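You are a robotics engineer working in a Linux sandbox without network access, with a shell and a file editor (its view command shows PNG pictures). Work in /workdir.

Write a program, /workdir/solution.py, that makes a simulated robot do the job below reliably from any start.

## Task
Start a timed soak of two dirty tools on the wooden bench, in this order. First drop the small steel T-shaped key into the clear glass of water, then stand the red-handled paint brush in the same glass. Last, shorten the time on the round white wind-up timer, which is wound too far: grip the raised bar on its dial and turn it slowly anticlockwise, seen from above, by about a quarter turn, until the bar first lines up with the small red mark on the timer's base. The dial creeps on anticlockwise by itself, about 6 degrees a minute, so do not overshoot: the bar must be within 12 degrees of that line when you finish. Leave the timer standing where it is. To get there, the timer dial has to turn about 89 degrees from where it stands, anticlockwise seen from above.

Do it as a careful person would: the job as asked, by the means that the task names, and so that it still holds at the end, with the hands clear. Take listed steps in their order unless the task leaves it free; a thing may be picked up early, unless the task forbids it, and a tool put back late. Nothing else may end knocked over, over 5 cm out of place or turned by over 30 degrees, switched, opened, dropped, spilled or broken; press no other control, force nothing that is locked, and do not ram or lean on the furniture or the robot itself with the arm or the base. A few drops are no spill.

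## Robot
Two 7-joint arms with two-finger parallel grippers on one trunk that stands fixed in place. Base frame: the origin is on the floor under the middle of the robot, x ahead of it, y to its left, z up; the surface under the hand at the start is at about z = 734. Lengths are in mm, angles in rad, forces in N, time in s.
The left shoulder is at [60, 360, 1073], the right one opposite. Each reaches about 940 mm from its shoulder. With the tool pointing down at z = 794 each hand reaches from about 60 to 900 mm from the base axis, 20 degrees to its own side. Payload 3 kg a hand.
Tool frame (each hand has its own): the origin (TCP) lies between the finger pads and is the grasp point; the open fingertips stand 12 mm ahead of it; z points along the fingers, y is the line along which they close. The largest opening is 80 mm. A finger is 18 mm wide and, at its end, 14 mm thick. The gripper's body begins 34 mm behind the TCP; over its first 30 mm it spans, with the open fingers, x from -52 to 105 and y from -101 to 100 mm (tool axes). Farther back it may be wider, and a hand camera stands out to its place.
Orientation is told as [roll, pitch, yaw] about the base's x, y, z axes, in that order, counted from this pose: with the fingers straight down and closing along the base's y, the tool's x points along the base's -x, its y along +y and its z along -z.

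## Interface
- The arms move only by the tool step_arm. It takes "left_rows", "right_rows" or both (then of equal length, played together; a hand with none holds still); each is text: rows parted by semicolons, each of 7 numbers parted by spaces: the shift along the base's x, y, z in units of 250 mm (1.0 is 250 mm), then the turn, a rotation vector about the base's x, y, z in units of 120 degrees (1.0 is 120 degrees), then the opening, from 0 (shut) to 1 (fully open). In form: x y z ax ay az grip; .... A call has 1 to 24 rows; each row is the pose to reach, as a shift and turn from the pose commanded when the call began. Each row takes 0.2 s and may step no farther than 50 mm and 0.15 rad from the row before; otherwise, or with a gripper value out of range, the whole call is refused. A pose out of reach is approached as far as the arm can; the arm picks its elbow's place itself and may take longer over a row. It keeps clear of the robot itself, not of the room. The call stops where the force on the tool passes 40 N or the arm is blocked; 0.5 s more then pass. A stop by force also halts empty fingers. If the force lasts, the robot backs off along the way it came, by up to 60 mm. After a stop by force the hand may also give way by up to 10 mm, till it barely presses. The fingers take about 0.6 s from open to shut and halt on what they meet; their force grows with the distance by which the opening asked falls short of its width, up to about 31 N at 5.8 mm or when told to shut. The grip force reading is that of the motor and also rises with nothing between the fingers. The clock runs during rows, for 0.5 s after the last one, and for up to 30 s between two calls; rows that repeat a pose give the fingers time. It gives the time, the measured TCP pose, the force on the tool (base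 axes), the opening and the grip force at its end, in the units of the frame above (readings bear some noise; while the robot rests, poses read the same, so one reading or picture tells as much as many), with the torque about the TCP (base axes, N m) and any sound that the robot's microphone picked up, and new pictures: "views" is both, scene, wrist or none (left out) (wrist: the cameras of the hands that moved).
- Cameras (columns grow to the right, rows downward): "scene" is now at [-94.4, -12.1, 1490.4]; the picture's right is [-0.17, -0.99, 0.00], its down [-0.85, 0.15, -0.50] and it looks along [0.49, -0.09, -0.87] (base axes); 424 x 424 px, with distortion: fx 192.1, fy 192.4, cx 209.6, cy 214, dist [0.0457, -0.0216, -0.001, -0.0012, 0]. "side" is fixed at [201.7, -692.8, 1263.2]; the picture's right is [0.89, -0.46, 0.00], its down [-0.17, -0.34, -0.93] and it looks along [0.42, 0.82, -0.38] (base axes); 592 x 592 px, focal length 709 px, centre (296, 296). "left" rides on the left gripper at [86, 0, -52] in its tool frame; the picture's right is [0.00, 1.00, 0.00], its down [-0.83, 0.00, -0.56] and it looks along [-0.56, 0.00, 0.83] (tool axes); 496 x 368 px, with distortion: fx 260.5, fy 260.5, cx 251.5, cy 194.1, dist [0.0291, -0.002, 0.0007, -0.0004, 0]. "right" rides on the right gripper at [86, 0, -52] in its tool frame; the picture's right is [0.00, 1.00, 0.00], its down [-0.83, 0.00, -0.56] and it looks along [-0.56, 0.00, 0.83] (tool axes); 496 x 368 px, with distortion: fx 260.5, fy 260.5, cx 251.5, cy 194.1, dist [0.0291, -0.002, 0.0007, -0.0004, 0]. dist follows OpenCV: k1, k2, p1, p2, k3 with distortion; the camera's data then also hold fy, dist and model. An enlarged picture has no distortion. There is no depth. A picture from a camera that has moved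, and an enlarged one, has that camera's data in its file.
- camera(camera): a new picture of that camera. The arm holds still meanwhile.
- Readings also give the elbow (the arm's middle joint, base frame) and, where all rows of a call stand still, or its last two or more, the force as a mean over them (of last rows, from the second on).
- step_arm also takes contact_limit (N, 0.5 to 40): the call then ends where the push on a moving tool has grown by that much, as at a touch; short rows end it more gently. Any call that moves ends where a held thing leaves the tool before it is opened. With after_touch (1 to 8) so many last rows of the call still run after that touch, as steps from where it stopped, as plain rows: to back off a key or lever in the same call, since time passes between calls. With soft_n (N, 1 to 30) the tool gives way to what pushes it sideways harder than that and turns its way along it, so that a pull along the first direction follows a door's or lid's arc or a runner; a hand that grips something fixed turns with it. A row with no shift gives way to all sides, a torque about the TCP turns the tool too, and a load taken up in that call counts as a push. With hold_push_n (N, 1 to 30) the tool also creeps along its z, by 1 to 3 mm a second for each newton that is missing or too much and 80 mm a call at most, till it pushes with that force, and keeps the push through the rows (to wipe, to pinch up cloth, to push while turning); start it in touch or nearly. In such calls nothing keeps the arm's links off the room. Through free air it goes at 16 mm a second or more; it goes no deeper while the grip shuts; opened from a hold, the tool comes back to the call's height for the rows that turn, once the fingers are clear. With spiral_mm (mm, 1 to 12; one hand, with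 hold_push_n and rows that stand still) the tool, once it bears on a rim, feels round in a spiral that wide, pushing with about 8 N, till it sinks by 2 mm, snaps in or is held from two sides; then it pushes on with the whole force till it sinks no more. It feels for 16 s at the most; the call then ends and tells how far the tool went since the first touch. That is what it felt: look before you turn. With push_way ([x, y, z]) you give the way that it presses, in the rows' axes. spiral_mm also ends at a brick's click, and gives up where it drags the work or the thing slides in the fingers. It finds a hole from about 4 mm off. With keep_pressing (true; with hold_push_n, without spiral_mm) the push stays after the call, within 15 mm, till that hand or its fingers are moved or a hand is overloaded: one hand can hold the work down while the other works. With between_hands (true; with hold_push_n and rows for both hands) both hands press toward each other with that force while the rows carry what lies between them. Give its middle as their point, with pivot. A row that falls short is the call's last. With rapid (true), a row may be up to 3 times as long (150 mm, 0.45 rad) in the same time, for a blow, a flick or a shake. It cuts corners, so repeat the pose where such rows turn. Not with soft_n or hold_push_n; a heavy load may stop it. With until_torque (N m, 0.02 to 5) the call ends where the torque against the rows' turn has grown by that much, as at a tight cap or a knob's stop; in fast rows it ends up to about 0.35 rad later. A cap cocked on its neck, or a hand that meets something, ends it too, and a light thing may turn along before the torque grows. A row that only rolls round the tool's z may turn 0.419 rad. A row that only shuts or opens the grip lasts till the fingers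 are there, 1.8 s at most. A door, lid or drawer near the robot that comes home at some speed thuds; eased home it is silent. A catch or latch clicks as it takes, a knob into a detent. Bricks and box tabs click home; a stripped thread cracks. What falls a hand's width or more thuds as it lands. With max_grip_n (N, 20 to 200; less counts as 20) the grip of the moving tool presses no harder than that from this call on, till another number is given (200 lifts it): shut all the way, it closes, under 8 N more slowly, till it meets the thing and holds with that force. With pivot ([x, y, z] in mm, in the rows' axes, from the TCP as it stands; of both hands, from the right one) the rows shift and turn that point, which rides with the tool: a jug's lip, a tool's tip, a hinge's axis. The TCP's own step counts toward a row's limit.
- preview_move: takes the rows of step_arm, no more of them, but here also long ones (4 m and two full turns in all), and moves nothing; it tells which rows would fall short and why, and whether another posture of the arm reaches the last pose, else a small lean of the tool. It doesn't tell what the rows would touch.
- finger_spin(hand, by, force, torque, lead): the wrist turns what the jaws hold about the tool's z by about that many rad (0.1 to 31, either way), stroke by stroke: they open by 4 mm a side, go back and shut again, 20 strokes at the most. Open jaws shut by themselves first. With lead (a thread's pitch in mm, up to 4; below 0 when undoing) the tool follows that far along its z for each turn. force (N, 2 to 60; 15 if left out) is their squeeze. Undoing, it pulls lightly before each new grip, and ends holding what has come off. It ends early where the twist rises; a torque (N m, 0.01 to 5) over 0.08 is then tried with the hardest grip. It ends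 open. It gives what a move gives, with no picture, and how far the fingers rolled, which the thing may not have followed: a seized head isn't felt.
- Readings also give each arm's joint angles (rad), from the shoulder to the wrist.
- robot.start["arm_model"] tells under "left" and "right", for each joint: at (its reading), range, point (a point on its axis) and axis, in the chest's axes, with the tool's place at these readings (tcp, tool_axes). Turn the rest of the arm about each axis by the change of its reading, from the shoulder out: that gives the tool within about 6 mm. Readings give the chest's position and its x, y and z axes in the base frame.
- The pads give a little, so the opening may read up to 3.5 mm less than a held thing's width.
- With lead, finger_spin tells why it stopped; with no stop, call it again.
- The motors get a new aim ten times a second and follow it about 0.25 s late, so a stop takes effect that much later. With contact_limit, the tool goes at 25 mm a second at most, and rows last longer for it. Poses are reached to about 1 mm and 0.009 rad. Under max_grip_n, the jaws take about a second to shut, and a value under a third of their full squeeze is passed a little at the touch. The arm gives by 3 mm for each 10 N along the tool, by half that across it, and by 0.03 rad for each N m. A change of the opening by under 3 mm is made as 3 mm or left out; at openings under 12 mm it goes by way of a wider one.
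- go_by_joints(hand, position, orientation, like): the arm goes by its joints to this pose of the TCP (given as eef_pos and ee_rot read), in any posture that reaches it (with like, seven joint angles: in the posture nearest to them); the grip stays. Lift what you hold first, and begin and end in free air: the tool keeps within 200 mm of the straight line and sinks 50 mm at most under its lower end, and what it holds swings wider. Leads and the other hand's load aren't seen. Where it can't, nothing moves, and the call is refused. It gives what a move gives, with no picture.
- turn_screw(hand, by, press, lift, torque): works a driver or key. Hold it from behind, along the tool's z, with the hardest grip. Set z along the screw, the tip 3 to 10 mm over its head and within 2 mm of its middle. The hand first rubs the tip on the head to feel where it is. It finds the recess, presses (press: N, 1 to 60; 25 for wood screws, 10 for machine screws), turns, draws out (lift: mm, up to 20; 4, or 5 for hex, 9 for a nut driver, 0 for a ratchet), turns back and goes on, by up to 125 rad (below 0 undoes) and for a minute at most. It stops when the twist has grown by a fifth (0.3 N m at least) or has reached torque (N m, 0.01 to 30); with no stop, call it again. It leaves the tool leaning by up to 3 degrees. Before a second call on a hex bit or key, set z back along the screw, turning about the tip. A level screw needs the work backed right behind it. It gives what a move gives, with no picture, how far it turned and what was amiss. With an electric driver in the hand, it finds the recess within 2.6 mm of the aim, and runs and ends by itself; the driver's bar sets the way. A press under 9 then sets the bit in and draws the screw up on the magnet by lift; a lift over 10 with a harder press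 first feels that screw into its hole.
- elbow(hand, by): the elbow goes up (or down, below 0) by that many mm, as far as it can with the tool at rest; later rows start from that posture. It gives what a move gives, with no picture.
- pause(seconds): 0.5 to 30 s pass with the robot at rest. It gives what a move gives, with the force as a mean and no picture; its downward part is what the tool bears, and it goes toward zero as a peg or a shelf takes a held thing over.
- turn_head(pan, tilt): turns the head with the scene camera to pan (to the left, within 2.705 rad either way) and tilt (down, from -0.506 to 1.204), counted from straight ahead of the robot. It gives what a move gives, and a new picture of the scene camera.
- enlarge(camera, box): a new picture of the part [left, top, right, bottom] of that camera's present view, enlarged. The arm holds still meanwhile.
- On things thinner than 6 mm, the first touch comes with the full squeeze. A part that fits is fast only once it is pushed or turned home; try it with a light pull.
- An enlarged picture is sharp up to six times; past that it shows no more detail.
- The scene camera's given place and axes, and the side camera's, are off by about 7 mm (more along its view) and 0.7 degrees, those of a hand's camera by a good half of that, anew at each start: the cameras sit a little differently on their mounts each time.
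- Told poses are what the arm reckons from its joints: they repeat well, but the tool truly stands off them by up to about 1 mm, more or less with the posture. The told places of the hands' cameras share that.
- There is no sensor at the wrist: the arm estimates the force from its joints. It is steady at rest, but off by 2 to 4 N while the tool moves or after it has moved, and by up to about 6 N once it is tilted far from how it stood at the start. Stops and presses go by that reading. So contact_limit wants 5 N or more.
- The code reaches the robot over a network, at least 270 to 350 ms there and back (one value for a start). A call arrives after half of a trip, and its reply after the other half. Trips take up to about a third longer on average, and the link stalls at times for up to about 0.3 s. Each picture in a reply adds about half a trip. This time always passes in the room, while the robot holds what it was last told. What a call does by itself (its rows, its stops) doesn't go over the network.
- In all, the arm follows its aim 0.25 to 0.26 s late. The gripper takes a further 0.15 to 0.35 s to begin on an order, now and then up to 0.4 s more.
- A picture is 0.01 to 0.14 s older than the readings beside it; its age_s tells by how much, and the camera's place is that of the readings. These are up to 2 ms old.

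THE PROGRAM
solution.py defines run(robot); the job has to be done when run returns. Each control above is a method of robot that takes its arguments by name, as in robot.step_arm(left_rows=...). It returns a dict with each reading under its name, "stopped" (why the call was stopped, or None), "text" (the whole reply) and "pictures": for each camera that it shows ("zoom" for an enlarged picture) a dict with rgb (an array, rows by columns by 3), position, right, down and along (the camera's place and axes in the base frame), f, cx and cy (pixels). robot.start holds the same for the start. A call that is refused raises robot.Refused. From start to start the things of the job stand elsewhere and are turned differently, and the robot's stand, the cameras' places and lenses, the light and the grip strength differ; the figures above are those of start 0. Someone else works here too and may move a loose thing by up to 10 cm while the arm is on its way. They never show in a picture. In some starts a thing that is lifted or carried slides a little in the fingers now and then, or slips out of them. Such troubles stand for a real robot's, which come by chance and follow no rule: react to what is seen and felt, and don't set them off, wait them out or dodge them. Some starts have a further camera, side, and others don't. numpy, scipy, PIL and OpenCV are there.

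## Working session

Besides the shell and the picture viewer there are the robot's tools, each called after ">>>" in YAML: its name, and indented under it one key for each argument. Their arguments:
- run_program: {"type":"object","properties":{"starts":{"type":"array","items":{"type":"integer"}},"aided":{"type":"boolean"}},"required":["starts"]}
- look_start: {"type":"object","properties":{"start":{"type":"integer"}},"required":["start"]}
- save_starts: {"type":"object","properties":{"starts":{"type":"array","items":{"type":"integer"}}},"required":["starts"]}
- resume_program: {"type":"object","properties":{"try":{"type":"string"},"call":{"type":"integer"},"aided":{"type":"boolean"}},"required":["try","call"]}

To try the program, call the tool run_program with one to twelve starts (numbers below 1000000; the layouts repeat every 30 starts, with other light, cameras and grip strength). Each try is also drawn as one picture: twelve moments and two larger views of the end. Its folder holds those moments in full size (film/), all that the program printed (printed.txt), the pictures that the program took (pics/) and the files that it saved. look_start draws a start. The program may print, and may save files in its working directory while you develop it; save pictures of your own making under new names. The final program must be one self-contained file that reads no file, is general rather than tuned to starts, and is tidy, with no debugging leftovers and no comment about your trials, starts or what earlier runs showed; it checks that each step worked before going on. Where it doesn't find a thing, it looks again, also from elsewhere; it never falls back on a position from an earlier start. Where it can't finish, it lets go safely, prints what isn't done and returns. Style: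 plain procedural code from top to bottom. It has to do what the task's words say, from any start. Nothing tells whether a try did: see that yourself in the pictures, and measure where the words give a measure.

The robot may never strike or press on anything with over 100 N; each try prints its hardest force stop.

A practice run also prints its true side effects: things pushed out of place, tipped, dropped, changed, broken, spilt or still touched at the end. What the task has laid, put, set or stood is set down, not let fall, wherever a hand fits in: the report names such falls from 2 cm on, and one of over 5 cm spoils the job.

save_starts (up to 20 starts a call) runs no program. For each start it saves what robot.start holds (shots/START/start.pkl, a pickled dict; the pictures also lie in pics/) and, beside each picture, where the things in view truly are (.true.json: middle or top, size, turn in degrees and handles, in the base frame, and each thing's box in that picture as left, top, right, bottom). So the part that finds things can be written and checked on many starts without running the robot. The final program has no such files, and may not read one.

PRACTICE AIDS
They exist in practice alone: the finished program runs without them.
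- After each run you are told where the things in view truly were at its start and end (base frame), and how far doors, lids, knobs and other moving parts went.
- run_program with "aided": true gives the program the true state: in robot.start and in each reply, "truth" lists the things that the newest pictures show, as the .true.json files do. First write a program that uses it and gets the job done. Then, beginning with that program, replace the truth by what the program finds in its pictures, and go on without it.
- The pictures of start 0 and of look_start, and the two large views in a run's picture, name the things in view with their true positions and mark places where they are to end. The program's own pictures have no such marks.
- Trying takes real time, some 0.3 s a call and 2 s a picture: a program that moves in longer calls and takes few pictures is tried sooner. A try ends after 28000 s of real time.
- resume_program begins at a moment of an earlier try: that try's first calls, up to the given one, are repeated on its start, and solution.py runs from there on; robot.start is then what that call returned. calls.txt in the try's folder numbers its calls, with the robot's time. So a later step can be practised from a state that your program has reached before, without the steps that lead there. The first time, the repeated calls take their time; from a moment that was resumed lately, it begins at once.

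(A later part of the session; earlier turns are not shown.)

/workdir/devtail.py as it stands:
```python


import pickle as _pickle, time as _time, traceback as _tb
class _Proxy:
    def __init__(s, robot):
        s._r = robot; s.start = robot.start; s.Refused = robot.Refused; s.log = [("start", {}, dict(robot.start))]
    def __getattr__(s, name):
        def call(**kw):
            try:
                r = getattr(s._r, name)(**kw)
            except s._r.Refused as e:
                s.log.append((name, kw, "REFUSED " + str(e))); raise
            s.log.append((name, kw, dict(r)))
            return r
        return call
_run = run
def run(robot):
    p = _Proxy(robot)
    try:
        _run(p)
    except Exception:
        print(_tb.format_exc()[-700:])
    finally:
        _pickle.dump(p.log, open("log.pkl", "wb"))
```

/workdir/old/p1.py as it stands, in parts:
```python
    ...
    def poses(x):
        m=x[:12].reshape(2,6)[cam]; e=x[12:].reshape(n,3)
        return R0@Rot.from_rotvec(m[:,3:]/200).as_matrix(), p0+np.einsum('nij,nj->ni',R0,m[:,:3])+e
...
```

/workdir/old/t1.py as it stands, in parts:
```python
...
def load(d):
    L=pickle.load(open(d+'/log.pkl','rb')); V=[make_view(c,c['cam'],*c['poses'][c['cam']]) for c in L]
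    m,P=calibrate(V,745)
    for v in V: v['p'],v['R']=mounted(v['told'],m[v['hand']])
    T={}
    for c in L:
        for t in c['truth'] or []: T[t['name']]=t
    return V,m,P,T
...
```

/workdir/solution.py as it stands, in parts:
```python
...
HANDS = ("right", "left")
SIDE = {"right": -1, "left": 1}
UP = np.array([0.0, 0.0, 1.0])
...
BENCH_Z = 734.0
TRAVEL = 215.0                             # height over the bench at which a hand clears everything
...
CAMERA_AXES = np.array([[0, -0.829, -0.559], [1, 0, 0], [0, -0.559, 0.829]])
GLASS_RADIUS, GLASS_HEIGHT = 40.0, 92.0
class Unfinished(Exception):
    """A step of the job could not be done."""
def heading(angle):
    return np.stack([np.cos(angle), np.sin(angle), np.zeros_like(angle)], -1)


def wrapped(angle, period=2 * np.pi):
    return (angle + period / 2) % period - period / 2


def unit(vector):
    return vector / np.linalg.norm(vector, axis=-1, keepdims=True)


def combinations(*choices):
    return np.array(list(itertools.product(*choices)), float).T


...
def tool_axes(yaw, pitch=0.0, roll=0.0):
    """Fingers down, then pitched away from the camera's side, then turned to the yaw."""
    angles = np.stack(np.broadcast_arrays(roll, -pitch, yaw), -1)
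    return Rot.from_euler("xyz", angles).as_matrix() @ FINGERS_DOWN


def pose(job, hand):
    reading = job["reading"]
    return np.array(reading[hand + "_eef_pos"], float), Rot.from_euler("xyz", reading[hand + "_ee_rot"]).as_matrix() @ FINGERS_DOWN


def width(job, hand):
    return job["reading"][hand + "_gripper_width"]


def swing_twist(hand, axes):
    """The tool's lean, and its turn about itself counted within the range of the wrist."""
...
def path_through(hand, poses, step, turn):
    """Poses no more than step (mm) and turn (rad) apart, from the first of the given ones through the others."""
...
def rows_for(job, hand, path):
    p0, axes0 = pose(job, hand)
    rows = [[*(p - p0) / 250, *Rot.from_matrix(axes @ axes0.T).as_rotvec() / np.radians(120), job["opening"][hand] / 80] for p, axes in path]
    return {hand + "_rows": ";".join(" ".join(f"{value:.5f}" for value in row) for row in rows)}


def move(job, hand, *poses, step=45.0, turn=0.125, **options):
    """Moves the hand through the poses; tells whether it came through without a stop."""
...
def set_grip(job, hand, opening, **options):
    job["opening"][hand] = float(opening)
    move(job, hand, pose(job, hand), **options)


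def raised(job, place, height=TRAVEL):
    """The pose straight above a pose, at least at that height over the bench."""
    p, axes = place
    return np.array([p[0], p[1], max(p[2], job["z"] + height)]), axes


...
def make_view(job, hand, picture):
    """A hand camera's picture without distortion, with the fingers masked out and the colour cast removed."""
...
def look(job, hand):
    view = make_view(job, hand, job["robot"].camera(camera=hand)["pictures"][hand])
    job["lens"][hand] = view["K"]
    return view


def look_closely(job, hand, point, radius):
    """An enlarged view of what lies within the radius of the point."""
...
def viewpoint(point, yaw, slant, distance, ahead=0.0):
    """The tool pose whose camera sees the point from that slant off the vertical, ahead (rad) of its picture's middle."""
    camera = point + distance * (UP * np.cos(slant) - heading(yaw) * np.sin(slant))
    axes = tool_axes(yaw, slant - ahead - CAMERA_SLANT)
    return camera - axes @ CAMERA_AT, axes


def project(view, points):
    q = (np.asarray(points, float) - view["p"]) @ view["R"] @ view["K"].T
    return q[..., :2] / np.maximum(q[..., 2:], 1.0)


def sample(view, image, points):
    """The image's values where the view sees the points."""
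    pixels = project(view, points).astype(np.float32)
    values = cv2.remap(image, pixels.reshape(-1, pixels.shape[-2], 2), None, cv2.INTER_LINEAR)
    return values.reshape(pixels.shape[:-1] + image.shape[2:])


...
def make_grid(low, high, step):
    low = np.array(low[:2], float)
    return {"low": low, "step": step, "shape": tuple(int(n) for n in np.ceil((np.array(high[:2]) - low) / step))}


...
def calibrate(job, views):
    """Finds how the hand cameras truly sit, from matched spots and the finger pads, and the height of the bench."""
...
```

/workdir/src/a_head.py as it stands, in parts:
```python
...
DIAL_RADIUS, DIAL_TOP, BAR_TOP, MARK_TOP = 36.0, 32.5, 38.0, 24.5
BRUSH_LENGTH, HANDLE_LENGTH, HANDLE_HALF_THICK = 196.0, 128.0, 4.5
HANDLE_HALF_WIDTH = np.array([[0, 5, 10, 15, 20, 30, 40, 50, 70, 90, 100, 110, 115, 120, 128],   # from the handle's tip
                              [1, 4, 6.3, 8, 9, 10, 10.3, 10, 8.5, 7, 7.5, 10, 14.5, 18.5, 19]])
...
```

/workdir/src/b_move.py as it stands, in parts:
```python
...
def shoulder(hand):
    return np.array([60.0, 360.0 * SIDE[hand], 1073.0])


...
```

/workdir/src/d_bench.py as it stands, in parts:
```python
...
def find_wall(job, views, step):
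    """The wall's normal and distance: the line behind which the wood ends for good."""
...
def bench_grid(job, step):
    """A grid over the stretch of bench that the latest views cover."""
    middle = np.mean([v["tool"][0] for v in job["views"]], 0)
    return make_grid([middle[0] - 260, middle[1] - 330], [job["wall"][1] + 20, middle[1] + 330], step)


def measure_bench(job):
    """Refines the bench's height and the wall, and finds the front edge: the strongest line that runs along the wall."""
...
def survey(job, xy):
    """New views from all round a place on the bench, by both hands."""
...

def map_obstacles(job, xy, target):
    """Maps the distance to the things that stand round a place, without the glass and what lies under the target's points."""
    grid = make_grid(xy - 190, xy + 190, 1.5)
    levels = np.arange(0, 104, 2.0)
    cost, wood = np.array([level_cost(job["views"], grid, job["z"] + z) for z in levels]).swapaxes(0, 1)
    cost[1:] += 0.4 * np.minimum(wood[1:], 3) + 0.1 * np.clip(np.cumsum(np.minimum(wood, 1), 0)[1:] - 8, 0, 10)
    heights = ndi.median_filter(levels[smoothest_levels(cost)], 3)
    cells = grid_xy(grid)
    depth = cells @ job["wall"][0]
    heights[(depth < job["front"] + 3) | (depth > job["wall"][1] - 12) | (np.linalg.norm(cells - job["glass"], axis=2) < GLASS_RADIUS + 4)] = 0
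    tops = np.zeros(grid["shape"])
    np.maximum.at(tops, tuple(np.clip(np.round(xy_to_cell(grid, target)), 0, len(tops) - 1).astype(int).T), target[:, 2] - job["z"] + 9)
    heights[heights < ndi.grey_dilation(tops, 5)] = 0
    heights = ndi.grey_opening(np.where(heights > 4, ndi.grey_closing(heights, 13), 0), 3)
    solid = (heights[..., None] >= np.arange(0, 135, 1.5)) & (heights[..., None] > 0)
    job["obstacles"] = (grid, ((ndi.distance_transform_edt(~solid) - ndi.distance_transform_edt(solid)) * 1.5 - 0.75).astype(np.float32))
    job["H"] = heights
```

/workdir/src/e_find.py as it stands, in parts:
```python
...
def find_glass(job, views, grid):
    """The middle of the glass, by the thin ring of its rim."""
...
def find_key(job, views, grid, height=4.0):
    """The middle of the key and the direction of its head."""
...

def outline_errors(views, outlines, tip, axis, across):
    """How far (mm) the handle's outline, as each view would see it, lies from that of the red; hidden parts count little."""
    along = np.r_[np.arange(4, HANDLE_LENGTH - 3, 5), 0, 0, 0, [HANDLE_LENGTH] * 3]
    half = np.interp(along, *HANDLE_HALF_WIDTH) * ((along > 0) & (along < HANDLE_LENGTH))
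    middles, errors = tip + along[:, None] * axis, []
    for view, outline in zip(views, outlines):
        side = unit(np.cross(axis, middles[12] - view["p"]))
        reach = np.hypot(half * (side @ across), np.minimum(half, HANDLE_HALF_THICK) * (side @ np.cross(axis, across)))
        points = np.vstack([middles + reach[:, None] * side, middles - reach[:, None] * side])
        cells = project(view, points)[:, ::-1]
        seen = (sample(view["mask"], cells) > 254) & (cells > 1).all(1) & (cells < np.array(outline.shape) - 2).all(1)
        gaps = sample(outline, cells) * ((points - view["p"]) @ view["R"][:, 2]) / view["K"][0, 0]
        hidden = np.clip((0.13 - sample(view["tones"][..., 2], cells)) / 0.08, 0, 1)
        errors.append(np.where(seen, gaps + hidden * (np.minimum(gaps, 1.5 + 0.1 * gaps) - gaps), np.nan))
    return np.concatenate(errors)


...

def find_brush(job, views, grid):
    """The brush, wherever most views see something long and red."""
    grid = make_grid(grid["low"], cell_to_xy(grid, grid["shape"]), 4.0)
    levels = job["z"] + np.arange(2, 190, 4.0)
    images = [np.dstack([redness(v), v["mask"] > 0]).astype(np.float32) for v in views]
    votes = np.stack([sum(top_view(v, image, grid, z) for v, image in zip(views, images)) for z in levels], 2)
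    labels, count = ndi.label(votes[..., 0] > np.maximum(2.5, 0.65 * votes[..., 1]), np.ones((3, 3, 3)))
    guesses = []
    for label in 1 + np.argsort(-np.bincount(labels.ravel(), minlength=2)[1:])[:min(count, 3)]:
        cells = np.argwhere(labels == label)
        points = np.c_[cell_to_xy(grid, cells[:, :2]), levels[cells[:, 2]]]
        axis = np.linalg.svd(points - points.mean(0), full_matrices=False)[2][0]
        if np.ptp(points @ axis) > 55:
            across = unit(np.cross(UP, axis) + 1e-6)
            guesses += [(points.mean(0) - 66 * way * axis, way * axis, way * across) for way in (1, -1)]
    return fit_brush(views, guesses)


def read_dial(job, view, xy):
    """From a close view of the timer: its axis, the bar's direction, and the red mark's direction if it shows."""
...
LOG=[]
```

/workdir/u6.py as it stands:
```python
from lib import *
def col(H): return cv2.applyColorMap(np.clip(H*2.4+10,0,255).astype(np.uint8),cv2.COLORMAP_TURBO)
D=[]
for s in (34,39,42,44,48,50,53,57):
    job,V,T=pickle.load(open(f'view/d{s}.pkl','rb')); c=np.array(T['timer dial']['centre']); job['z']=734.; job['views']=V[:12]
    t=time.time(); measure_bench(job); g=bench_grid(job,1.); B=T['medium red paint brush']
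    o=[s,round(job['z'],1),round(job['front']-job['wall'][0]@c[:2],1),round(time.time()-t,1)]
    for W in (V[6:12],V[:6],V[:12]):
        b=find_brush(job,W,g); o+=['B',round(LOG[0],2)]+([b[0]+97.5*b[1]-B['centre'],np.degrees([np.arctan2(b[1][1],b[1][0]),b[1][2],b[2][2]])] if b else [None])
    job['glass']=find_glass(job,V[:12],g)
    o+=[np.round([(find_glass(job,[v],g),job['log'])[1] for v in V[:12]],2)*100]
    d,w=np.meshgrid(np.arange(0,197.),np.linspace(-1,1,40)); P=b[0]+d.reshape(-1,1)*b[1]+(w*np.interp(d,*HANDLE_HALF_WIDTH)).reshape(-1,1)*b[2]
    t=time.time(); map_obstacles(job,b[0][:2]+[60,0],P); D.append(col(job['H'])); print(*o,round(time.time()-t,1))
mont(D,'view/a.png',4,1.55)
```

View /workdir/view/a.png

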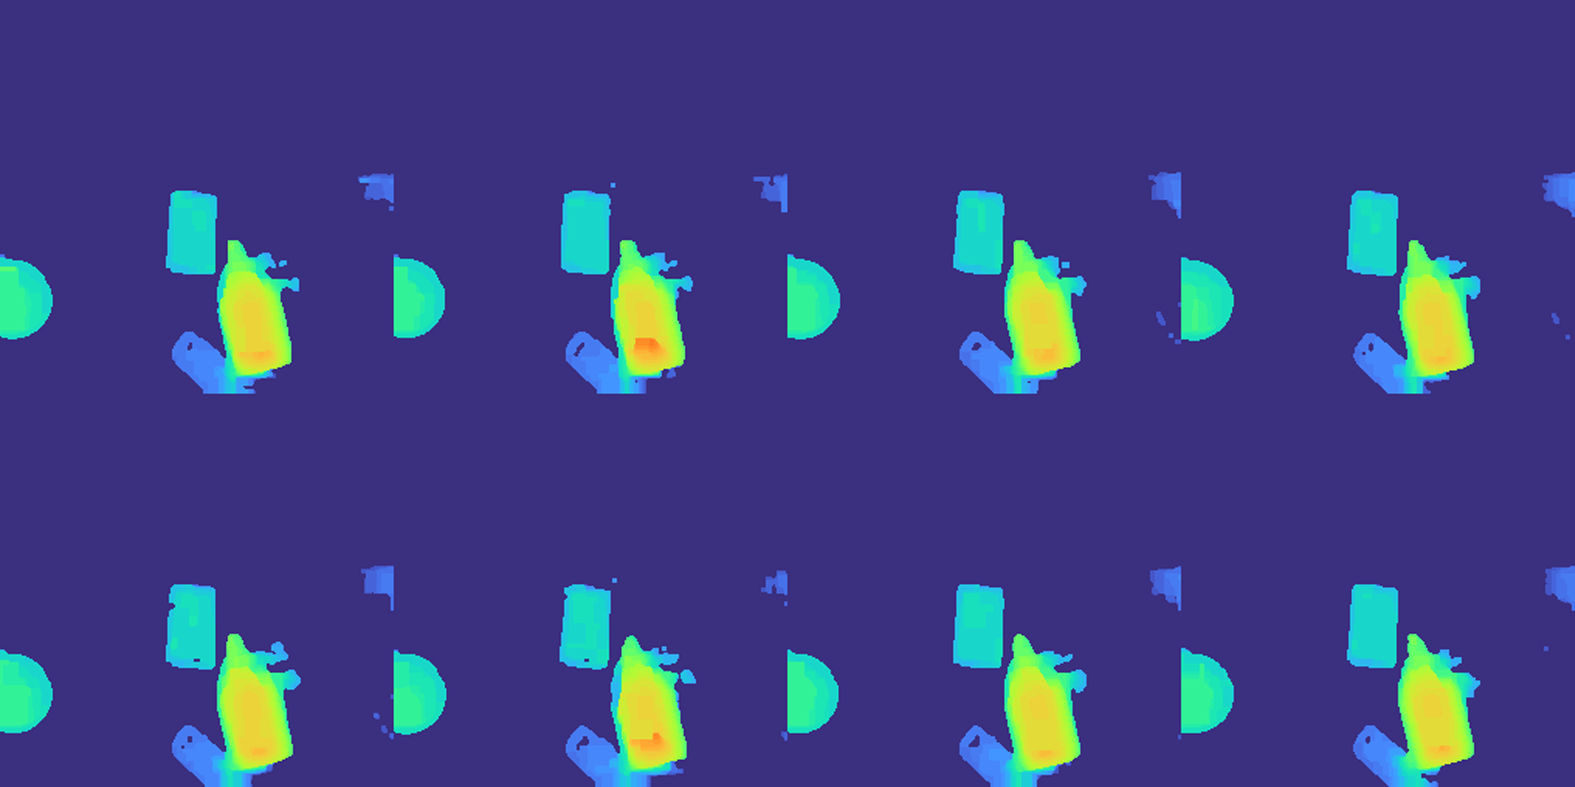

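```bash
cd /workdir; python3 - <<'EOF'
s=open('src/e_find.py').read()
a=s.index('def outline_errors'); b=s.index('def find_brush')
s=s[:a]+'''def handle_errors(views, depths, tip, axis, across):
    """How far (mm) the handle's two edges and its middle are, in each view, from fitting the red; hidden parts count little."""
    along = np.r_[np.arange(4, HANDLE_LENGTH - 3, 5), 0, 0, 0, [HANDLE_LENGTH] * 3]
    half = np.interp(along, *HANDLE_HALF_WIDTH) * ((along > 0) & (along < HANDLE_LENGTH))
    middles, errors = tip + along[:, None] * axis, []
    for view, depth in zip(views, depths):
        side = unit(np.cross(axis, middles[12] - view["p"]))
        reach = np.hypot(half * (side @ across), np.minimum(half, HANDLE_HALF_THICK) * (side @ np.cross(axis, across)))
        points = middles + np.multiply.outer([-1, 1, 0], reach)[..., None] * side
        cells = project(view, points)[..., ::-1]
        seen = (sample(view["mask"], cells) > 254) & (cells > 1).all(-1) & (cells < np.array(depth.shape) - 2).all(-1)
        gaps = sample(depth, cells) * ((points - view["p"]) @ view["R"][:, 2]) / view["K"][0, 0]
        gaps[2] = np.maximum(gaps[2] + 0.7 * np.minimum(reach, 8), 0)
        hidden = np.clip((0.13 - sample(view["tones"][..., 2], cells)) / 0.08, 0, 1)
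        errors.append(np.where(seen, gaps + hidden * (np.minimum(gaps, 1.5 + 0.1 * gaps) - gaps), np.nan))
    return np.hstack(errors)


def fit_brush(views, guesses):
    """The brush (tip of the handle, direction of the bristles, direction of its width) that fits the red best."""
    depths = [(ndi.distance_transform_edt(1 - red) - 0.5) * (1 - red) - (ndi.distance_transform_edt(red) - 0.5) * red for red in map(redness, views)]
    best = (0.4, None)
    for tip, axis, across in guesses:
        def brush(x):
            turn = Rot.from_rotvec(x[3:] / 60).as_matrix()
            return tip + x[:3] + 60 * (axis - turn @ axis), turn @ axis, turn @ across

        def misfit(x):
            return np.r_[np.nan_to_num(handle_errors(views, depths, *brush(x)), nan=1).ravel(), 0.02 * x, 0.5 * x[3:] @ axis]

        x = np.zeros(6)
        for scale in (8, 3, 1):
            x = least_squares(misfit, x, loss="cauchy", f_scale=scale, max_nfev=12).x
        errors = handle_errors(views, depths, *brush(x))
        shares = (np.abs(np.nan_to_num(errors, nan=9)) < 1.5).sum(1) / np.maximum(np.isfinite(errors).sum(1), 20)
        if min(shares[:2].mean(), shares[2]) > best[0]:
            best = (min(shares[:2].mean(), shares[2]), brush(x))
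    LOG[:] = [best[0]]
    return best[1]


'''+s[b:]
open('src/e_find.py','w').write(s)
s=open('src/d_bench.py').read()
s=s.replace('target[:, 2] - job["z"] + 9)','target[:, 2] - job["z"] + 14)')
open('src/d_bench.py','w').write(s)
EOF
cat > src/f_plan.py <<'EOF'
# Planning where a hand fits

def block(low, high, step, far_low=None, far_high=None):
    """Points on a box's surface; with far_low and far_high, its end of least z has other x and y bounds."""
    low, high = np.array(low, float), np.array(high, float)
    shares = combinations(*[np.linspace(0, 1, int(n) + 1) for n in np.ceil((high - low) / step)]).T
    shares = shares[((shares == 0) | (shares == 1)).any(1)]
    points = low + shares * (high - low)
    if far_low is not None:
        far = np.array(far_low) + shares[:, :2] * (np.array(far_high) - far_low)
        points[:, :2] += (far - points[:, :2]) * (1 - shares[:, 2:])
    return points


def body_points():
    """The outside of a gripper's body, its camera and the wrist, in tool axes."""
    camera = block([-12.5] * 3, [12.5] * 3, 9) @ CAMERA_AXES.T + [93, 0, -64]
    wrist = [radius * heading(np.arange(16) * np.pi / 8) + [0, 0, z] for radius, z in ((45, -108), (45, -140), (50, -180), (55, -220), (55, -260))]
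    return np.vstack([block([-19, -103, -100], [19, 101, -34], [10, 8, 11], [-30, -103], [30, 101]),
                      block([-52, -17, -81], [-29, 17, -44], 9), camera, np.linspace([30, 0, -89], [82, 0, -68], 8), *wrist,
                      block([-8, -111, -125], [8, -100, -80], 16), block([-62, 20, -140], [20, 88, -112], 28)])


def finger_points(openings):
    """The outside of the two fingers at each of the openings, in tool axes."""
    one = np.vstack([block([-9, 0, -6], [9, 14, 10], [6, 7, 8]), block([-10.5, 4, -23], [10.5, 14, -6], 8, [-10.5, 10], [10.5, 25]),
                     block([-10.5, 10, -34], [10.5, 25, -23], 11)]) + np.multiply.outer(openings, [0, 0.5, 0])[:, None]
    return np.concatenate([one, one * [1, -1, 1]], 1)


def placed(points, places, axes):
    return (points @ axes.swapaxes(-1, -2) + places[..., None, :]).astype(np.float32)


def room_from_things(job, points):
    grid, distances = job["obstacles"]
    cells = np.round((points - np.float32([*grid["low"], job["z"]])) / grid["step"]).astype(np.int32)
    inside = np.clip(cells, 0, np.array(distances.shape, np.int32) - 1)
    return (distances[inside[..., 0], inside[..., 1], inside[..., 2]] + np.abs(cells - inside).max(-1) * grid["step"]).min(-1)


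def room_from_glass(job, points):
    out = np.hypot(points[..., 0] - job["glass"][0], points[..., 1] - job["glass"][1]) - GLASS_RADIUS
    over = points[..., 2] - job["z"] - GLASS_HEIGHT
    room = np.hypot(np.maximum(out, 0), np.maximum(over, 0)) + np.minimum(np.maximum(out, over), 0)
    if job["standing"] is not None:
        tip, axis, _ = job["standing"]
        room = np.minimum(room, np.linalg.norm(points - tip - np.clip((points - tip) @ axis, 0, 100)[..., None] * axis, axis=-1) - 18)
    return room.min(-1)


def room_from_wall(job, points):
    return job["wall"][1] - 3 - (points[..., :2] @ job["wall"][0]).max(-1)


def room_for_hand(job, places, axes, openings):
    """The least gap (mm) between the hand and its surroundings at each of the poses."""
    body, gaps = body_points(), []
    for part in np.array_split(np.arange(len(places)), 1 + len(places) // 200):
        trunk, fingers = placed(body, places[part], axes[part]), placed(finger_points(openings[part]), places[part], axes[part])
        both = np.concatenate([trunk, fingers], 1)
        gaps.append(np.min([room_from_things(job, both), room_from_glass(job, both), room_from_wall(job, both), trunk[..., 2].min(1) - job["z"]], 0))
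    return np.concatenate(gaps)


def reach_to_spare(hand, places, axes):
    """Roughly how far (mm) the poses lie within the arm's reach and the range of its wrist."""
    along = axes[..., 2]
    to_wrist = places - 207 * along - shoulder(hand)
    across = unit(to_wrist - (to_wrist * along).sum(-1, keepdims=True) * along)
    turn = SIDE[hand] * np.arctan2((across * axes[..., 1]).sum(-1), -(across * axes[..., 0]).sum(-1))
    return np.minimum(712 - np.linalg.norm(to_wrist - 88 * across, axis=-1), 150 * (np.abs(wrapped(turn - 0.785 + np.pi)) - 0.33))


def in_reach(job, hand, *poses):
    park(job, HANDS[hand == "right"])
    path = path_through(hand, [pose(job, hand), *poses], 300, 0.7)
    return "short" not in job["robot"].preview_move(**rows_for(job, hand, path[-24:]))["text"]


def best_reachable(job, merits, spare, route):
    """The hand and number of the best choice whose route (a list of poses) that hand can follow."""
    ranks = np.array([merits + 0.02 * np.minimum(spare[hand], 80) + 3 * np.minimum(spare[hand], 0) for hand in HANDS])
    ranks[HANDS.index(job["hand"])] += 0.7
    for _ in range(10):
        which, number = np.unravel_index(ranks.argmax(), ranks.shape)
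        if ranks[which, number] < -30:
            break
        if in_reach(job, HANDS[which], *route(number)):
            job["hand"] = HANDS[which]
            print("  plan", HANDS[which], "rank %.1f merit %.1f spare %.0f" % (ranks[which, number], merits[number], spare[HANDS[which]][number]), "try", _)
            return HANDS[which], number
        ranks[which, spare[HANDS[which]] < spare[HANDS[which]][number] + 6] = -np.inf
    raise Unfinished("no hand can get there")


def tcp_height(pitch):
    """How high the TCP stands over what the rounded fingertips touch."""
    return 4 + 8.4 * np.cos(pitch) + 5 * np.abs(np.sin(pitch))


def grasp_choices(job, origin, axis, half_width, alongs, skews, pitches, slacks):
    """Ways to take a long thing across its axis from above: their poses, openings and the gaps that they leave."""
    along, skew, pitch, left, right = combinations(alongs, np.radians(skews), np.radians(pitches), slacks, slacks)
    yaw = np.arctan2(axis[1], axis[0]) + skew
    span = (half_width(along) + 8 * np.abs(np.sin(skew))) / np.abs(np.cos(skew))
    middles = origin + along[:, None] * axis
    places = middles + heading(yaw + np.pi / 2) * (left - right)[:, None] / 2
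    places[:, 2] = np.where(middles[:, 2] < job["z"] + 15, job["z"], middles[:, 2] - 3) + tcp_height(pitch)
    axes, openings = tool_axes(yaw, pitch), 2 * span + left + right
    room = np.minimum(room_for_hand(job, places, axes, openings), 1.5 * np.minimum(left, right))
    return {"along": along, "skew": wrapped(skew, np.pi), "pitch": pitch, "yaw": yaw, "middle": middles,
            "place": places, "axes": axes, "opening": openings, "room": room}


EOF
cat > src/g_steps.py <<'EOF'
# Steps that the jobs share

def search(job, finder, name):
    """Finds a thing in the latest views, or else in new ones from there and from either side."""
    for shift in (None, 0, 230, -230):
        if shift is not None:
            survey(job, job["focus"] + [0, shift])
        found = finder(job, job["views"], bench_grid(job, 1.0)) if job["views"] else None
        if found is not None:
            return found
    raise Unfinished(f"the {name} was not found")


def look_at(job, hand, point, yaws, slant, distance, height):
    """Brings the hand's camera to the first of the yaws from which it can see the point, keeping the TCP at that height at least."""
    for yaw, extra in itertools.product(yaws, (0, 0.25)):
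        p, axes = raised(job, viewpoint(point, yaw, slant + extra, distance, np.radians(-10)), height)
        if room_from_wall(job, placed(body_points(), p, axes)) > 15 and reach_to_spare(hand, p, axes) > 10:
            return move(job, hand, raised(job, pose(job, hand), height), (p, axes), step=35)
    return False


def touch_down(job, hand, place, axes):
    """Lowers the open hand until its fingertips touch or are a little below the place; gives how far above it they stopped."""
    move(job, hand, (place - 2.5 * UP, axes), step=10, contact_limit=6)
    miss = pose(job, hand)[0][2] - place[2]
    print("  touch %.1f" % miss, job["reading"]["stopped"], job["reading"][hand + "_contact_force"])
    return miss


def pick_up(job, hand, place, axes, opening, widths):
    """Takes hold of a thing from above and lifts it clear; tells whether it is in the hand."""
    set_grip(job, hand, opening)
    move(job, hand, (np.r_[place[:2], pose(job, hand)[0][2]], axes))
    if touch_down(job, hand, place, axes) < 4:
        move(job, hand, (np.r_[place[:2], max(pose(job, hand)[0][2] + 0.8, place[2] - 1)], axes))
        set_grip(job, hand, 0, max_grip_n=200)
        print("  width", width(job, hand))
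        if widths[0] < width(job, hand) < widths[1]:
            move(job, hand, (pose(job, hand)[0] + 30 * UP, axes), step=5)
            move(job, hand, raised(job, pose(job, hand), 140), step=20)
            return widths[0] < width(job, hand) < widths[1]
        set_grip(job, hand, opening)
    move(job, hand, raised(job, pose(job, hand), 140), step=20)
    return False


def check_glass(job, views):
    """Finds the glass again in these views; tells whether it was found."""
    found = find_glass(job, views, make_grid(job["glass"] - 160, job["glass"] + 160, 1.0))
    print("  glass", found, job["glass"], job["log"])
    if found is not None:
        job["glass"] = found
    return found is not None


# The key

def take_key(job):
    """Picks up the key across its shank; gives the hand and the key's middle and axis in tool axes, or None."""
    middle, axis = search(job, find_key, "key")
    job["glass"] = search(job, find_glass, "glass")
    map_obstacles(job, middle[:2], middle + np.arange(-30, 31)[:, None] * axis)
    choices = grasp_choices(job, middle, axis, lambda along: 3.0, [-4, 4, 10], [*range(-40, 41, 10), *range(140, 221, 10)], range(-36, 37, 9), [4, 9])
    merits = np.minimum(choices["room"], 12) - 9 * choices["skew"] ** 2 - 7 * choices["pitch"] ** 2 - 0.1 * np.abs(choices["along"] - 4)
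    spare = {hand: np.minimum(*[reach_to_spare(hand, choices["place"] + up * UP, choices["axes"]) for up in (0, 200)]) for hand in HANDS}
    hand, n = best_reachable(job, merits, spare, lambda n: [raised(job, (choices["place"][n], choices["axes"][n])), (choices["place"][n], choices["axes"][n])])
    place, axes = choices["place"][n], choices["axes"][n]
    print("  key", middle.round(1), {k: np.round(choices[k][n] * (57.3 if k in ("skew", "pitch", "yaw") else 1), 1).item() for k in ("along", "skew", "pitch", "yaw", "opening", "room")})
    job["opening"][hand] = 80.0
    travel(job, hand, raised(job, (place, axes), 130))
    seen = find_key(job, [look(job, hand)], make_grid(middle - 60, middle + 60, 1.0), middle[2] - job["z"])
    print("  seen", seen and (seen[0] - middle).round(1), job["log"])
    if seen is None or np.linalg.norm(seen[0] - middle) > 5 or seen[1] @ axis < 0.99:
        return None
    if not pick_up(job, hand, place, axes, choices["opening"][n], (1.0, 9.0)):
        return None
    direction = heading(choices["yaw"][n])
    return hand, (middle - place) @ direction * direction @ axes + (middle - place)[2] * axes[2], direction @ axes


def drop_key(job, hand, middle, axis):
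    """Lets the key go, aslant and with its lower end inside the rim; tells whether it got that far."""
    yaw_now = swing_twist(hand, pose(job, hand)[1])[2]
    yaws = yaw_now + np.radians([0, 30, -30, 60, -60, 100, -100, 140, -140])
    look_at(job, hand, np.r_[job["glass"], job["z"] + GLASS_HEIGHT], yaws, np.radians(22), 150, 140)
    if not check_glass(job, [look(job, hand)]) or width(job, hand) < 1.0:
        return False
    yaw_now = swing_twist(hand, pose(job, hand)[1])[2]
    turn, pitch = combinations(np.radians(np.arange(-120, 121, 15)), np.radians(np.arange(-45, 46, 5)))
    axes = tool_axes(yaw_now + turn, pitch)
    slope = np.abs(axes[:, 2] @ axis)
    places = np.r_[job["glass"], job["z"] + GLASS_HEIGHT + 4] - axes @ middle
    body = placed(body_points(), places, axes)
    room = np.min([room_from_glass(job, body), room_from_wall(job, body), room_from_things(job, body)], 0)
    merits = np.minimum(room, 12) - 25 * np.abs(slope - 0.6) - np.abs(turn) + reach_to_spare(hand, places, axes).clip(None, 10)
    place, axes = places[merits.argmax()], axes[merits.argmax()]
    print("  drop", np.degrees([turn[merits.argmax()], pitch[merits.argmax()]]).round(), room[merits.argmax()], slope[merits.argmax()])
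    move(job, hand, (place + 35 * UP, axes), step=20)
    check_glass(job, [look(job, hand)])
    move(job, hand, (place, axes), step=10, contact_limit=6)
    if width(job, hand) < 1.0 or np.linalg.norm(pose(job, hand)[0] - place) > 4:
        return False
    set_grip(job, hand, 20)
    move(job, hand, (place + 50 * UP, axes))
    job["opening"][hand] = 80.0
    look_at(job, hand, np.r_[job["glass"], job["z"] + 10], yaws, np.radians(5), 230, 140)
    look_closely(job, hand, np.r_[job["glass"], job["z"] + 10], 55)
    return True


# The brush

def brush_points(tip, axis, across):
    along, side = combinations(np.arange(0, BRUSH_LENGTH, 1.5), np.linspace(-1, 1, 21))
    return tip + along[:, None] * axis + (side * np.interp(along, *HANDLE_HALF_WIDTH))[:, None] * across


def take_brush(job):
    """Picks up the brush near its handle's tip, with the bristles away from the camera; gives the hand and the brush in tool axes, or None."""
    tip, axis, across = brush = search(job, find_brush, "brush")
    job["glass"] = search(job, find_glass, "glass")
    map_obstacles(job, (tip + 50 * axis)[:2], brush_points(*brush))
    choices = grasp_choices(job, tip, axis, lambda along: np.interp(along, *HANDLE_HALF_WIDTH), range(19, 55, 5), range(-24, 25, 4), range(-20, 21, 5), [1.5, 3, 6])
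    swung = placed(brush_points(*brush)[::23] - tip - choices["along"][:, None, None] * axis, choices["middle"], Rot.from_rotvec(choices["skew"][:, None] * UP).as_matrix())
    merits = np.minimum(choices["room"], 8) + 0.15 * np.minimum(room_from_things(job, swung + 8 * UP), 5) - 8 * choices["skew"] ** 2 - 5 * choices["pitch"] ** 2
    spare = {hand: np.minimum(*[reach_to_spare(hand, choices["place"] + up * UP, choices["axes"]) for up in (0, 200)]) for hand in HANDS}
    job["hand"] = "right"
    spare["left"] -= 1000
    hand, n = best_reachable(job, merits, spare, lambda n: [raised(job, (choices["place"][n], choices["axes"][n])), (choices["place"][n], choices["axes"][n])])
    place, axes = choices["place"][n], choices["axes"][n]
    print("  brush", tip.round(1), {k: np.round(choices[k][n] * (57.3 if k in ("skew", "pitch", "yaw") else 1), 1).item() for k in ("along", "skew", "pitch", "yaw", "opening", "room")})
    job["opening"][hand] = 80.0
    travel(job, hand, raised(job, (place, axes), 130))
    seen = fit_brush([look(job, hand)], [brush])
    print("  seen", seen and (seen[0] - tip).round(1), LOG)
    if not pick_up(job, hand, place, axes, choices["opening"][n], (10.0, 24.0)):
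        return None
    turn = Rot.from_rotvec(choices["skew"][n] * UP).as_matrix()
    held = (choices["middle"][n] - place) @ axes * [1, 0, 1]
    return hand, (held - choices["along"][n] * turn @ axis @ axes, turn @ axis @ axes, np.array([0.0, 1.0, 0.0]))


def holding_pose(held, bristles, lean_to, lean):
    """The tool pose that puts the end of the bristles there, with the brush leaning that way by that much, flat side down."""
    tip, axis, across = held
    across = unit(across - (across @ axis) * axis)
    down, side = -UP * np.cos(lean) - heading(lean_to) * np.sin(lean), heading(lean_to - np.pi / 2)
    axes = np.stack([down, side, np.cross(down, side)], -1) @ np.stack([axis, across, np.cross(axis, across)])
    return bristles - axes @ (tip + BRUSH_LENGTH * axis), axes


def stand_brush(job, hand, held):
    other = HANDS[hand == "right"]
    lean_to = np.radians(65)
    glass = np.r_[job["glass"], job["z"]]
    above = holding_pose(held, glass + (GLASS_HEIGHT + 25) * UP, lean_to, np.radians(15))
    move(job, hand, raised(job, pose(job, hand), above[0][2] - job["z"]), above, step=25, turn=0.1)
    print("  above", (pose(job, hand)[0] - above[0]).round(1), job["reading"][hand + "_joint angles"])
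    park(job, other)
    move(job, other, viewpoint(glass + 160 * UP, lean_to + np.radians(65) + np.pi, np.radians(55), 340))
    views = [look(job, other), look(job, hand)]
    check_glass(job, views[:1])
    p, axes = pose(job, hand)
    seen = fit_brush(views, [(p + axes @ held[0], axes @ held[1], axes @ held[2])])
    print("  held", np.round(held, 2).tolist(), LOG)
    held = ((seen[0] - p) @ axes, seen[1] @ axes, held[2])
    print("  seen", np.round(held, 2).tolist(), (seen[2] @ axes).round(2))
    glass = np.r_[job["glass"], job["z"]]
    way = heading(lean_to)
    move(job, hand, holding_pose(held, glass + (GLASS_HEIGHT + 15) * UP, lean_to, np.radians(15)), step=20)
    move(job, hand, holding_pose(held, glass + 60 * UP - 8 * way, lean_to, np.radians(18)), holding_pose(held, glass + 30 * UP - 15 * way, lean_to, np.radians(24)), step=10, contact_limit=6)
    look(job, other)
    end = holding_pose(held, glass + 4 * UP - 18 * way, lean_to, np.radians(25))
    move(job, hand, end, step=5, contact_limit=5)
    print("  end", (pose(job, hand)[0] - end[0]).round(1), job["reading"]["stopped"], job["reading"][hand + "_contact_force"])
    look(job, other)
    move(job, hand, (pose(job, hand)[0] + 1 * UP, pose(job, hand)[1]))
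    set_grip(job, hand, 50)
    look(job, other)
    p, axes = pose(job, hand)
    move(job, hand, (p - 45 * axes[:, 2], axes), (p - 45 * axes[:, 2] + 80 * UP, axes), step=20)
    job["opening"][hand] = 80.0
    views = [look(job, other)]
    job["standing"] = (glass + 7 * UP - 22 * way + BRUSH_LENGTH * (0.87 * UP + 0.5 * way), -(0.87 * UP + 0.5 * way), None)
    park(job, other)
    move(job, hand, (pose(job, hand)[0] + 40 * UP, tool_axes(swing_twist(hand, axes)[2] - 0.5, -0.3)))


# The timer

def read_timer(job, hand, xy):
    point = np.r_[xy, job["z"] + DIAL_TOP]
    yaw_now = swing_twist(hand, pose(job, hand)[1])[2]
    yaws = sorted(-SIDE[hand] * np.radians(np.arange(-60, 230, 20)), key=lambda yaw: abs(yaw - yaw_now))
    look_at(job, hand, point, yaws, np.radians(3), 290, TRAVEL)
    return read_dial(job, look_closely(job, hand, point, 52), xy)


def turn_timer(job, xy):
    centre, bar, mark = read_timer(job, job["hand"], xy)
    print("  dial", centre.round(1), np.degrees([bar, mark]).round(1))
    needed = (mark - bar + 0.3) % np.pi - 0.3 - np.radians(4)
    map_obstacles(job, centre, np.r_[centre, job["z"] + BAR_TOP] + (np.arange(36)[:, None, None] * heading(np.arange(0, 6.3, 0.05))).reshape(-1, 3))
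    quarter, pitch = combinations(range(4), np.radians(np.arange(-20, 21, 5)))
    shares = np.linspace(0, 1, 9)
    yaws = (bar + quarter * np.pi / 2)[:, None] + needed * shares
    axes = tool_axes(yaws.ravel(), np.repeat(pitch, 9))
    places = np.c_[np.tile(centre, (len(axes), 1)), job["z"] + DIAL_TOP + tcp_height(np.repeat(pitch, 9))]
    openings = np.where(quarter % 2, 50.0, 22.0)
    room = room_for_hand(job, places, axes, np.repeat(openings, 9)).reshape(-1, 9).min(1)
    merits = np.minimum(room, 10) - 3 * (quarter % 2) - 20 * pitch ** 2
    spare = {hand: reach_to_spare(hand, places, axes).reshape(-1, 9).min(1) for hand in HANDS}
    hand, n = best_reachable(job, merits, spare, lambda n: [raised(job, (places[9 * n], axes[9 * n])), *zip(places[9 * n:9 * n + 9:2], axes[9 * n:9 * n + 9:2])])
    print("  timer", quarter[n], np.degrees(pitch[n]), room[n], np.degrees(needed))
    place = places[9 * n]
    job["opening"][hand] = openings[n]
    travel(job, hand, (place + 70 * UP, axes[9 * n]))
    touch_down(job, hand, place, axes[9 * n])
    place = np.r_[centre, pose(job, hand)[0][2] + 1.0]
    move(job, hand, (place, axes[9 * n]))
    set_grip(job, hand, 0, max_grip_n=20)
    print("  width", width(job, hand), job["reading"][hand + "_contact_force"])
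    look(job, hand)
    for k in (4, 8):
        move(job, hand, (place, axes[9 * n + k]), turn=0.04)
        print("  turned", width(job, hand), job["reading"][hand + "_contact_force"], job["reading"][hand + "_torque"])
        look(job, hand)
    set_grip(job, hand, openings[n])
    move(job, hand, raised(job, pose(job, hand)))
    job["opening"][hand] = 80.0
    centre, bar, mark = read_timer(job, hand, xy)
    print("  dial", centre.round(1), np.degrees([bar, mark]).round(1))


EOF
cat > src/z_run.py <<'EOF'
def run(robot):
    job = {"robot": robot, "reading": robot.start, "opening": dict.fromkeys(HANDS, 80.0), "gain": {}, "lens": {},
           "mount": dict.fromkeys(HANDS, np.zeros(6)), "z": BENCH_Z, "hand": "right", "standing": None}
    find_wall(job, [make_view(job, hand, robot.start["pictures"][hand]) for hand in HANDS], 4.0)
    job["focus"] = np.array([job["wall"][1] - 170, 15.0])
    survey(job, job["focus"])
    calibrate(job, job["views"])
    measure_bench(job)
    timer = search(job, find_timer, "timer")
    held = take_key(job)
    print(drop_key(job, *held), job["reading"]["t"])
    held = take_brush(job)
    stand_brush(job, *held)
    print(job["reading"]["t"])
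    turn_timer(job, timer)
    for hand in HANDS:
        park(job, hand)
EOF
cat > build.sh <<'EOF'
cd /workdir; cat src/*.py devtail.py > solution.py; python3 -m pyflakes solution.py 2>/dev/null | head
EOF
sh build.sh; python3 u6.py | cut -c1-150 | head -3
cat > u7.py <<'EOF'
from lib import *
class Stop(Exception): pass
class Fake:
    def preview_move(s,**k): return {'text':'ok'}
def travel(*a,**k): raise Stop
def park(*a): pass
for s in (34,39,42,44,48,50,53,57):
    job,V,T=pickle.load(open(f'view/d{s}.pkl','rb')); job.update(z=734.,views=V[:12],robot=Fake(),reading=pickle.load(open('shots/0/start.pkl','rb')),hand='right',standing=None)
    measure_bench(job); print(s)
    for f in (take_key,take_brush):
        t=time.time()
        try: f(job)
        except Stop: pass
    print(round(time.time()-t,1))
EOF
python3 u7.py | tr '\n' ' ' | sed 's/\(\b[345][0-9]   plan\)/\n\1/g' | tr -d "'"
```

```text
34 735.1 -178.0 0.8 B 0.48 [ 0.6  2.8 -0.2] [35.  -3.9  3.5] B 0.82 [ 0.2 -0.   1.5] [31.2  0.1  3.1] B 0.69 [0.  0.1 1.4] [31.4  0.2  3.2] [64. 66. 7
39 735.3 -177.0 0.6 B 0.44 [2.3 0.5 1.7] [33.6 -0.1 -1.9] B 0.82 [ 0.9 -1.1  1. ] [31.1  0.3  8.9] B 0.67 [ 0.8 -0.9  0.9] [31.3  0.6  6.7] [74. 59. 6
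42 735.6 -177.2 0.6 B 0.65 [-0.   0.4  1.3] [31.5  0.7 10.2] B 0.82 [ 0.  -0.7  2.1] [31.1  0.8  0.4] B 0.74 [-0.  -0.4  2.2] [31.3  0.8  3.4] [51. 50
34 Traceback (most recent call last):
  File "/workdir/u7.py", line 12, in <module>
    try: f(job)
         ~^^^^^
  File "sol", line 796, in take_key
  File "sol", line 703, in best_reachable
  File "sol", line 690, in in_reach
  File "sol", line 120, in park
  File "sol", line 98, in move
AttributeError: 'Fake' object has no attribute 'step_arm'
```

```bash
cd /workdir; sed -i 's/^for s in (34/import lib; lib.travel=travel; lib.park=park\nfor s in (34/' u7.py; python3 u7.py | tr -d "'{}"
```

```text
34
  plan right rank 3.0 merit 1.2 spare 57 try 0
  key [585.9 -28.6 739.1] along: -4.0, skew: 30.0, pitch: -27.0, yaw: 215.2, opening: 24.2, room: 6.0
  plan right rank 4.7 merit 3.0 spare 48 try 0
  brush [557.8 115.4 742. ] along: 19.0, skew: 24.0, pitch: -10.0, yaw: 55.4, opening: 35.4, room: 3.8
5.6
39
  plan left rank 12.7 merit 11.7 spare 50 try 0
  key [726.2  38.8 739.3] along: 4.0, skew: -10.0, pitch: 0.0, yaw: 52.6, opening: 26.9, room: 13.0
  plan right rank 7.2 merit 5.6 spare 45 try 0
  brush [608.5 115.5 740.9] along: 19.0, skew: 12.0, pitch: 0.0, yaw: 43.3, opening: 33.4, room: 5.2
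5.6
42
  plan right rank 7.0 merit 4.7 spare 298 try 0
  key [530.1 -85.7 739.6] along: -4.0, skew: 30.0, pitch: 27.0, yaw: 29.2, opening: 34.2, room: 9.5
  plan right rank 6.0 merit 3.7 spare 81 try 0
  brush [507.7  65.  741.9] along: 19.0, skew: 20.0, pitch: -20.0, yaw: 51.3, opening: 30.6, room: 4.5
5.6
44
  plan right rank 4.5 merit 2.2 spare 110 try 0
  key [618.9 -83.  738.3] along: 10.0, skew: -30.0, pitch: -18.0, yaw: -20.3, opening: 29.2, room: 6.0
  plan right rank 5.0 merit 2.7 spare 82 try 0
  brush [556.9  65.8 741. ] along: 19.0, skew: 24.0, pitch: -10.0, yaw: 55.3, opening: 35.4, room: 3.5
5.6
48
  plan left rank -0.4 merit -0.7 spare 15 try 0
  key [821.1   0.2 738.8] along: 4.0, skew: -10.0, pitch: -27.0, yaw: 150.8, opening: 21.9, room: 1.1
  plan right rank 4.5 merit 2.9 spare 44 try 0
  brush [607.7  66.1 741.3] along: 19.0, skew: 24.0, pitch: -10.0, yaw: 55.4, opening: 35.4, room: 3.8
5.6
50
  plan left rank 8.9 merit 8.0 spare 45 try 0
  key [733.5  33.5 738.5] along: -4.0, skew: -10.0, pitch: -18.0, yaw: 71.2, opening: 26.9, room: 9.7
  plan right rank 8.7 merit 7.4 spare 29 try 0
  brush [607.3 115.2 741.8] along: 19.0, skew: 16.0, pitch: -5.0, yaw: 47.4, opening: 34.9, room: 7.3
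5.6
53
  plan right rank 12.5 merit 10.2 spare 101 try 0
  key [567.3 -82.7 738.3] along: 4.0, skew: 10.0, pitch: -27.0, yaw: -161.2, opening: 26.9, room: 12.0
  plan right rank 4.1 merit 1.9 spare 77 try 0
  brush [556.7  66.1 741.4] along: 24.0, skew: 20.0, pitch: -10.0, yaw: 51.2, opening: 33.3, room: 2.2
5.6
57
  plan right rank 6.2 merit 4.2 spare 67 try 0
  key [681.9 -47.8 739.7] along: -4.0, skew: 10.0, pitch: 0.0, yaw: 207.2, opening: 16.9, room: 5.2
  plan right rank 7.9 merit 5.6 spare 146 try 0
  brush [557.5  15.  742.9] along: 19.0, skew: 12.0, pitch: 0.0, yaw: 43.4, opening: 33.4, room: 5.2
5.5
```

>>> run_program:
  starts: [60]
  aided: true

```text
start 60: the program ran to its end; ended at 78 s after 37 calls; force stops 0; side effects: none; picture: runs/009_start60/film.png
truly, at the start (base frame, mm): small steel t key middle [636.0, -59.0, 738.0], turned 86.0 degrees; glass tumbler middle [545.0, -58.0, 780.0], turned -90.0 degrees; medium red paint brush middle [591.0, 66.0, 741.0], turned 31.0 degrees; timer dial middle [667.0, -163.0, 763.0], turned to 268.9 degrees (shut 0.0, open 330.0); keyboard power slider middle [626.0, -245.0, 751.0], slid to 0.0 (shut 0.0, open 5.0); black and red screwdriver middle [611.0, -432.0, 749.0], turned -53.0 degrees; brown capacitor middle [640.0, -265.0, 757.0], turned -64.0 degrees; black webbing strap middle [566.0, 212.0, 743.0], its own corners [[564.0, 84.0, 735.0], [556.0, 244.0, 747.0], [537.0, 268.0, 741.0], [534.0, 91.0, 735.0]], 88% lying open; pale grey light switch middle [577.0, 248.0, 740.0], turned -73.0 degrees; brown capacitor middle [649.0, -260.0, 757.0], turned -63.0 degrees; red perfume bottle middle [721.0, 279.0, 749.0], turned 35.0 degrees; grey aaa battery middle [641.0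, -211.0, 747.0], turned -63.0 degrees; blue bottle opener middle [696.0, 207.0, 736.0], turned -150.0 degrees; green aaa battery middle [661.0, -250.0, 747.0], turned -63.0 degrees; black keyboard middle [646.0, -321.0, 745.0], turned -63.0 degrees; perfume bottle sprayer middle [762.0, 308.0, 749.0], slid to -0.0 (shut 0.0, open 2.0)
truly, at the end (base frame, mm): small steel t key middle [612.0, -111.0, 738.0], turned 82.0 degrees; glass tumbler middle [545.0, -58.0, 780.0], turned -90.0 degrees; medium red paint brush middle [591.0, 66.0, 741.0], turned 31.0 degrees; timer dial middle [667.0, -163.0, 763.0], turned to 261.0 degrees (shut 0.0, open 330.0); black power adapter middle [601.0, 11.0, 749.0], turned 176.0 degrees; round wind-up timer middle [667.0, -163.0, 747.0], turned -63.0 degrees; big led bulb middle [670.0, 65.0, 766.0], turned -76.0 degrees; keyboard battery spring middle [630.0, -189.0, 746.0], slid to 2.6 (shut 0.0, open 6.0); grey battery cover middle [740.0, 33.0, 741.0], turned -133.0 degrees; grey aaa battery middle [641.0, -211.0, 747.0], turned -63.0 degrees; keyboard power slider middle [626.0, -245.0, 751.0], slid to 0.0 (shut 0.0, open 5.0); green aaa battery middle [661.0, -250.0, 747.0], turned -63.0 degrees; brown capacitor middle [649.0, -260.0, 757.0], turned -63.0 degrees; brown capacitor middle [640.0, -265.0, 757.0], turned -64.0 degrees; black lens carriage middle [748.0, -275.0, 748.0], turned -90.0 degrees; black keyboard middle [646.0, -321.0, 745.0], turned -63.0 degrees
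truly, parts that move: timer dial turns from 0 (shut) to 330 (open) degrees: 268.9 at the start, 261 to 268.9 on the way, 261 at the end; keyboard power slider slides from 0 (shut) to 5 (open) mm: 0 at the start, 0 to 0 on the way, 0 at the end; perfume bottle sprayer slides from 0 (shut) to 2 (open) mm: -0 at the start, -0 to -0 on the way, -0 at the end; keyboard battery spring slides from 0 (shut) to 6 (open) mm: 2.6 at the start, 2.6 to 2.6 on the way, 2.6 at the end; clear case lid turns from 0 (shut) to 150 (open) degrees: -0 at the start, -0 to -0 on the way, -0 at the end
  plan right rank 6.3 merit 4.0 spare 80 try 0
  key [634.3 -58.8 738.4] {'along': -4.0, 'skew': -40.0, 'pitch': -18.0, 'yaw': 45.2, 'opening': 39.3, 'room': 9.9}
  seen [ 0.1 -0.5  0. ] 0.8516066552243726
  touch 1.1 stopped in row 12 (right hand): the force on the tool changed by as much as was asked; the commanded pose now lies on the row's line, as far along as the tool got [2.0, -0.9, 0.3]
  width 0.0
Traceback (most recent call last):
  File "solution.py", line 1001, in run
    _run(p)
    ~~~~^^^
  File "solution.py", line 975, in run
    print(drop_key(job, *held), job["reading"]["t"])
          ~~~~~~~~^^^^^^^^^^^^
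TypeError: Value after * must be an iterable, not NoneType
```

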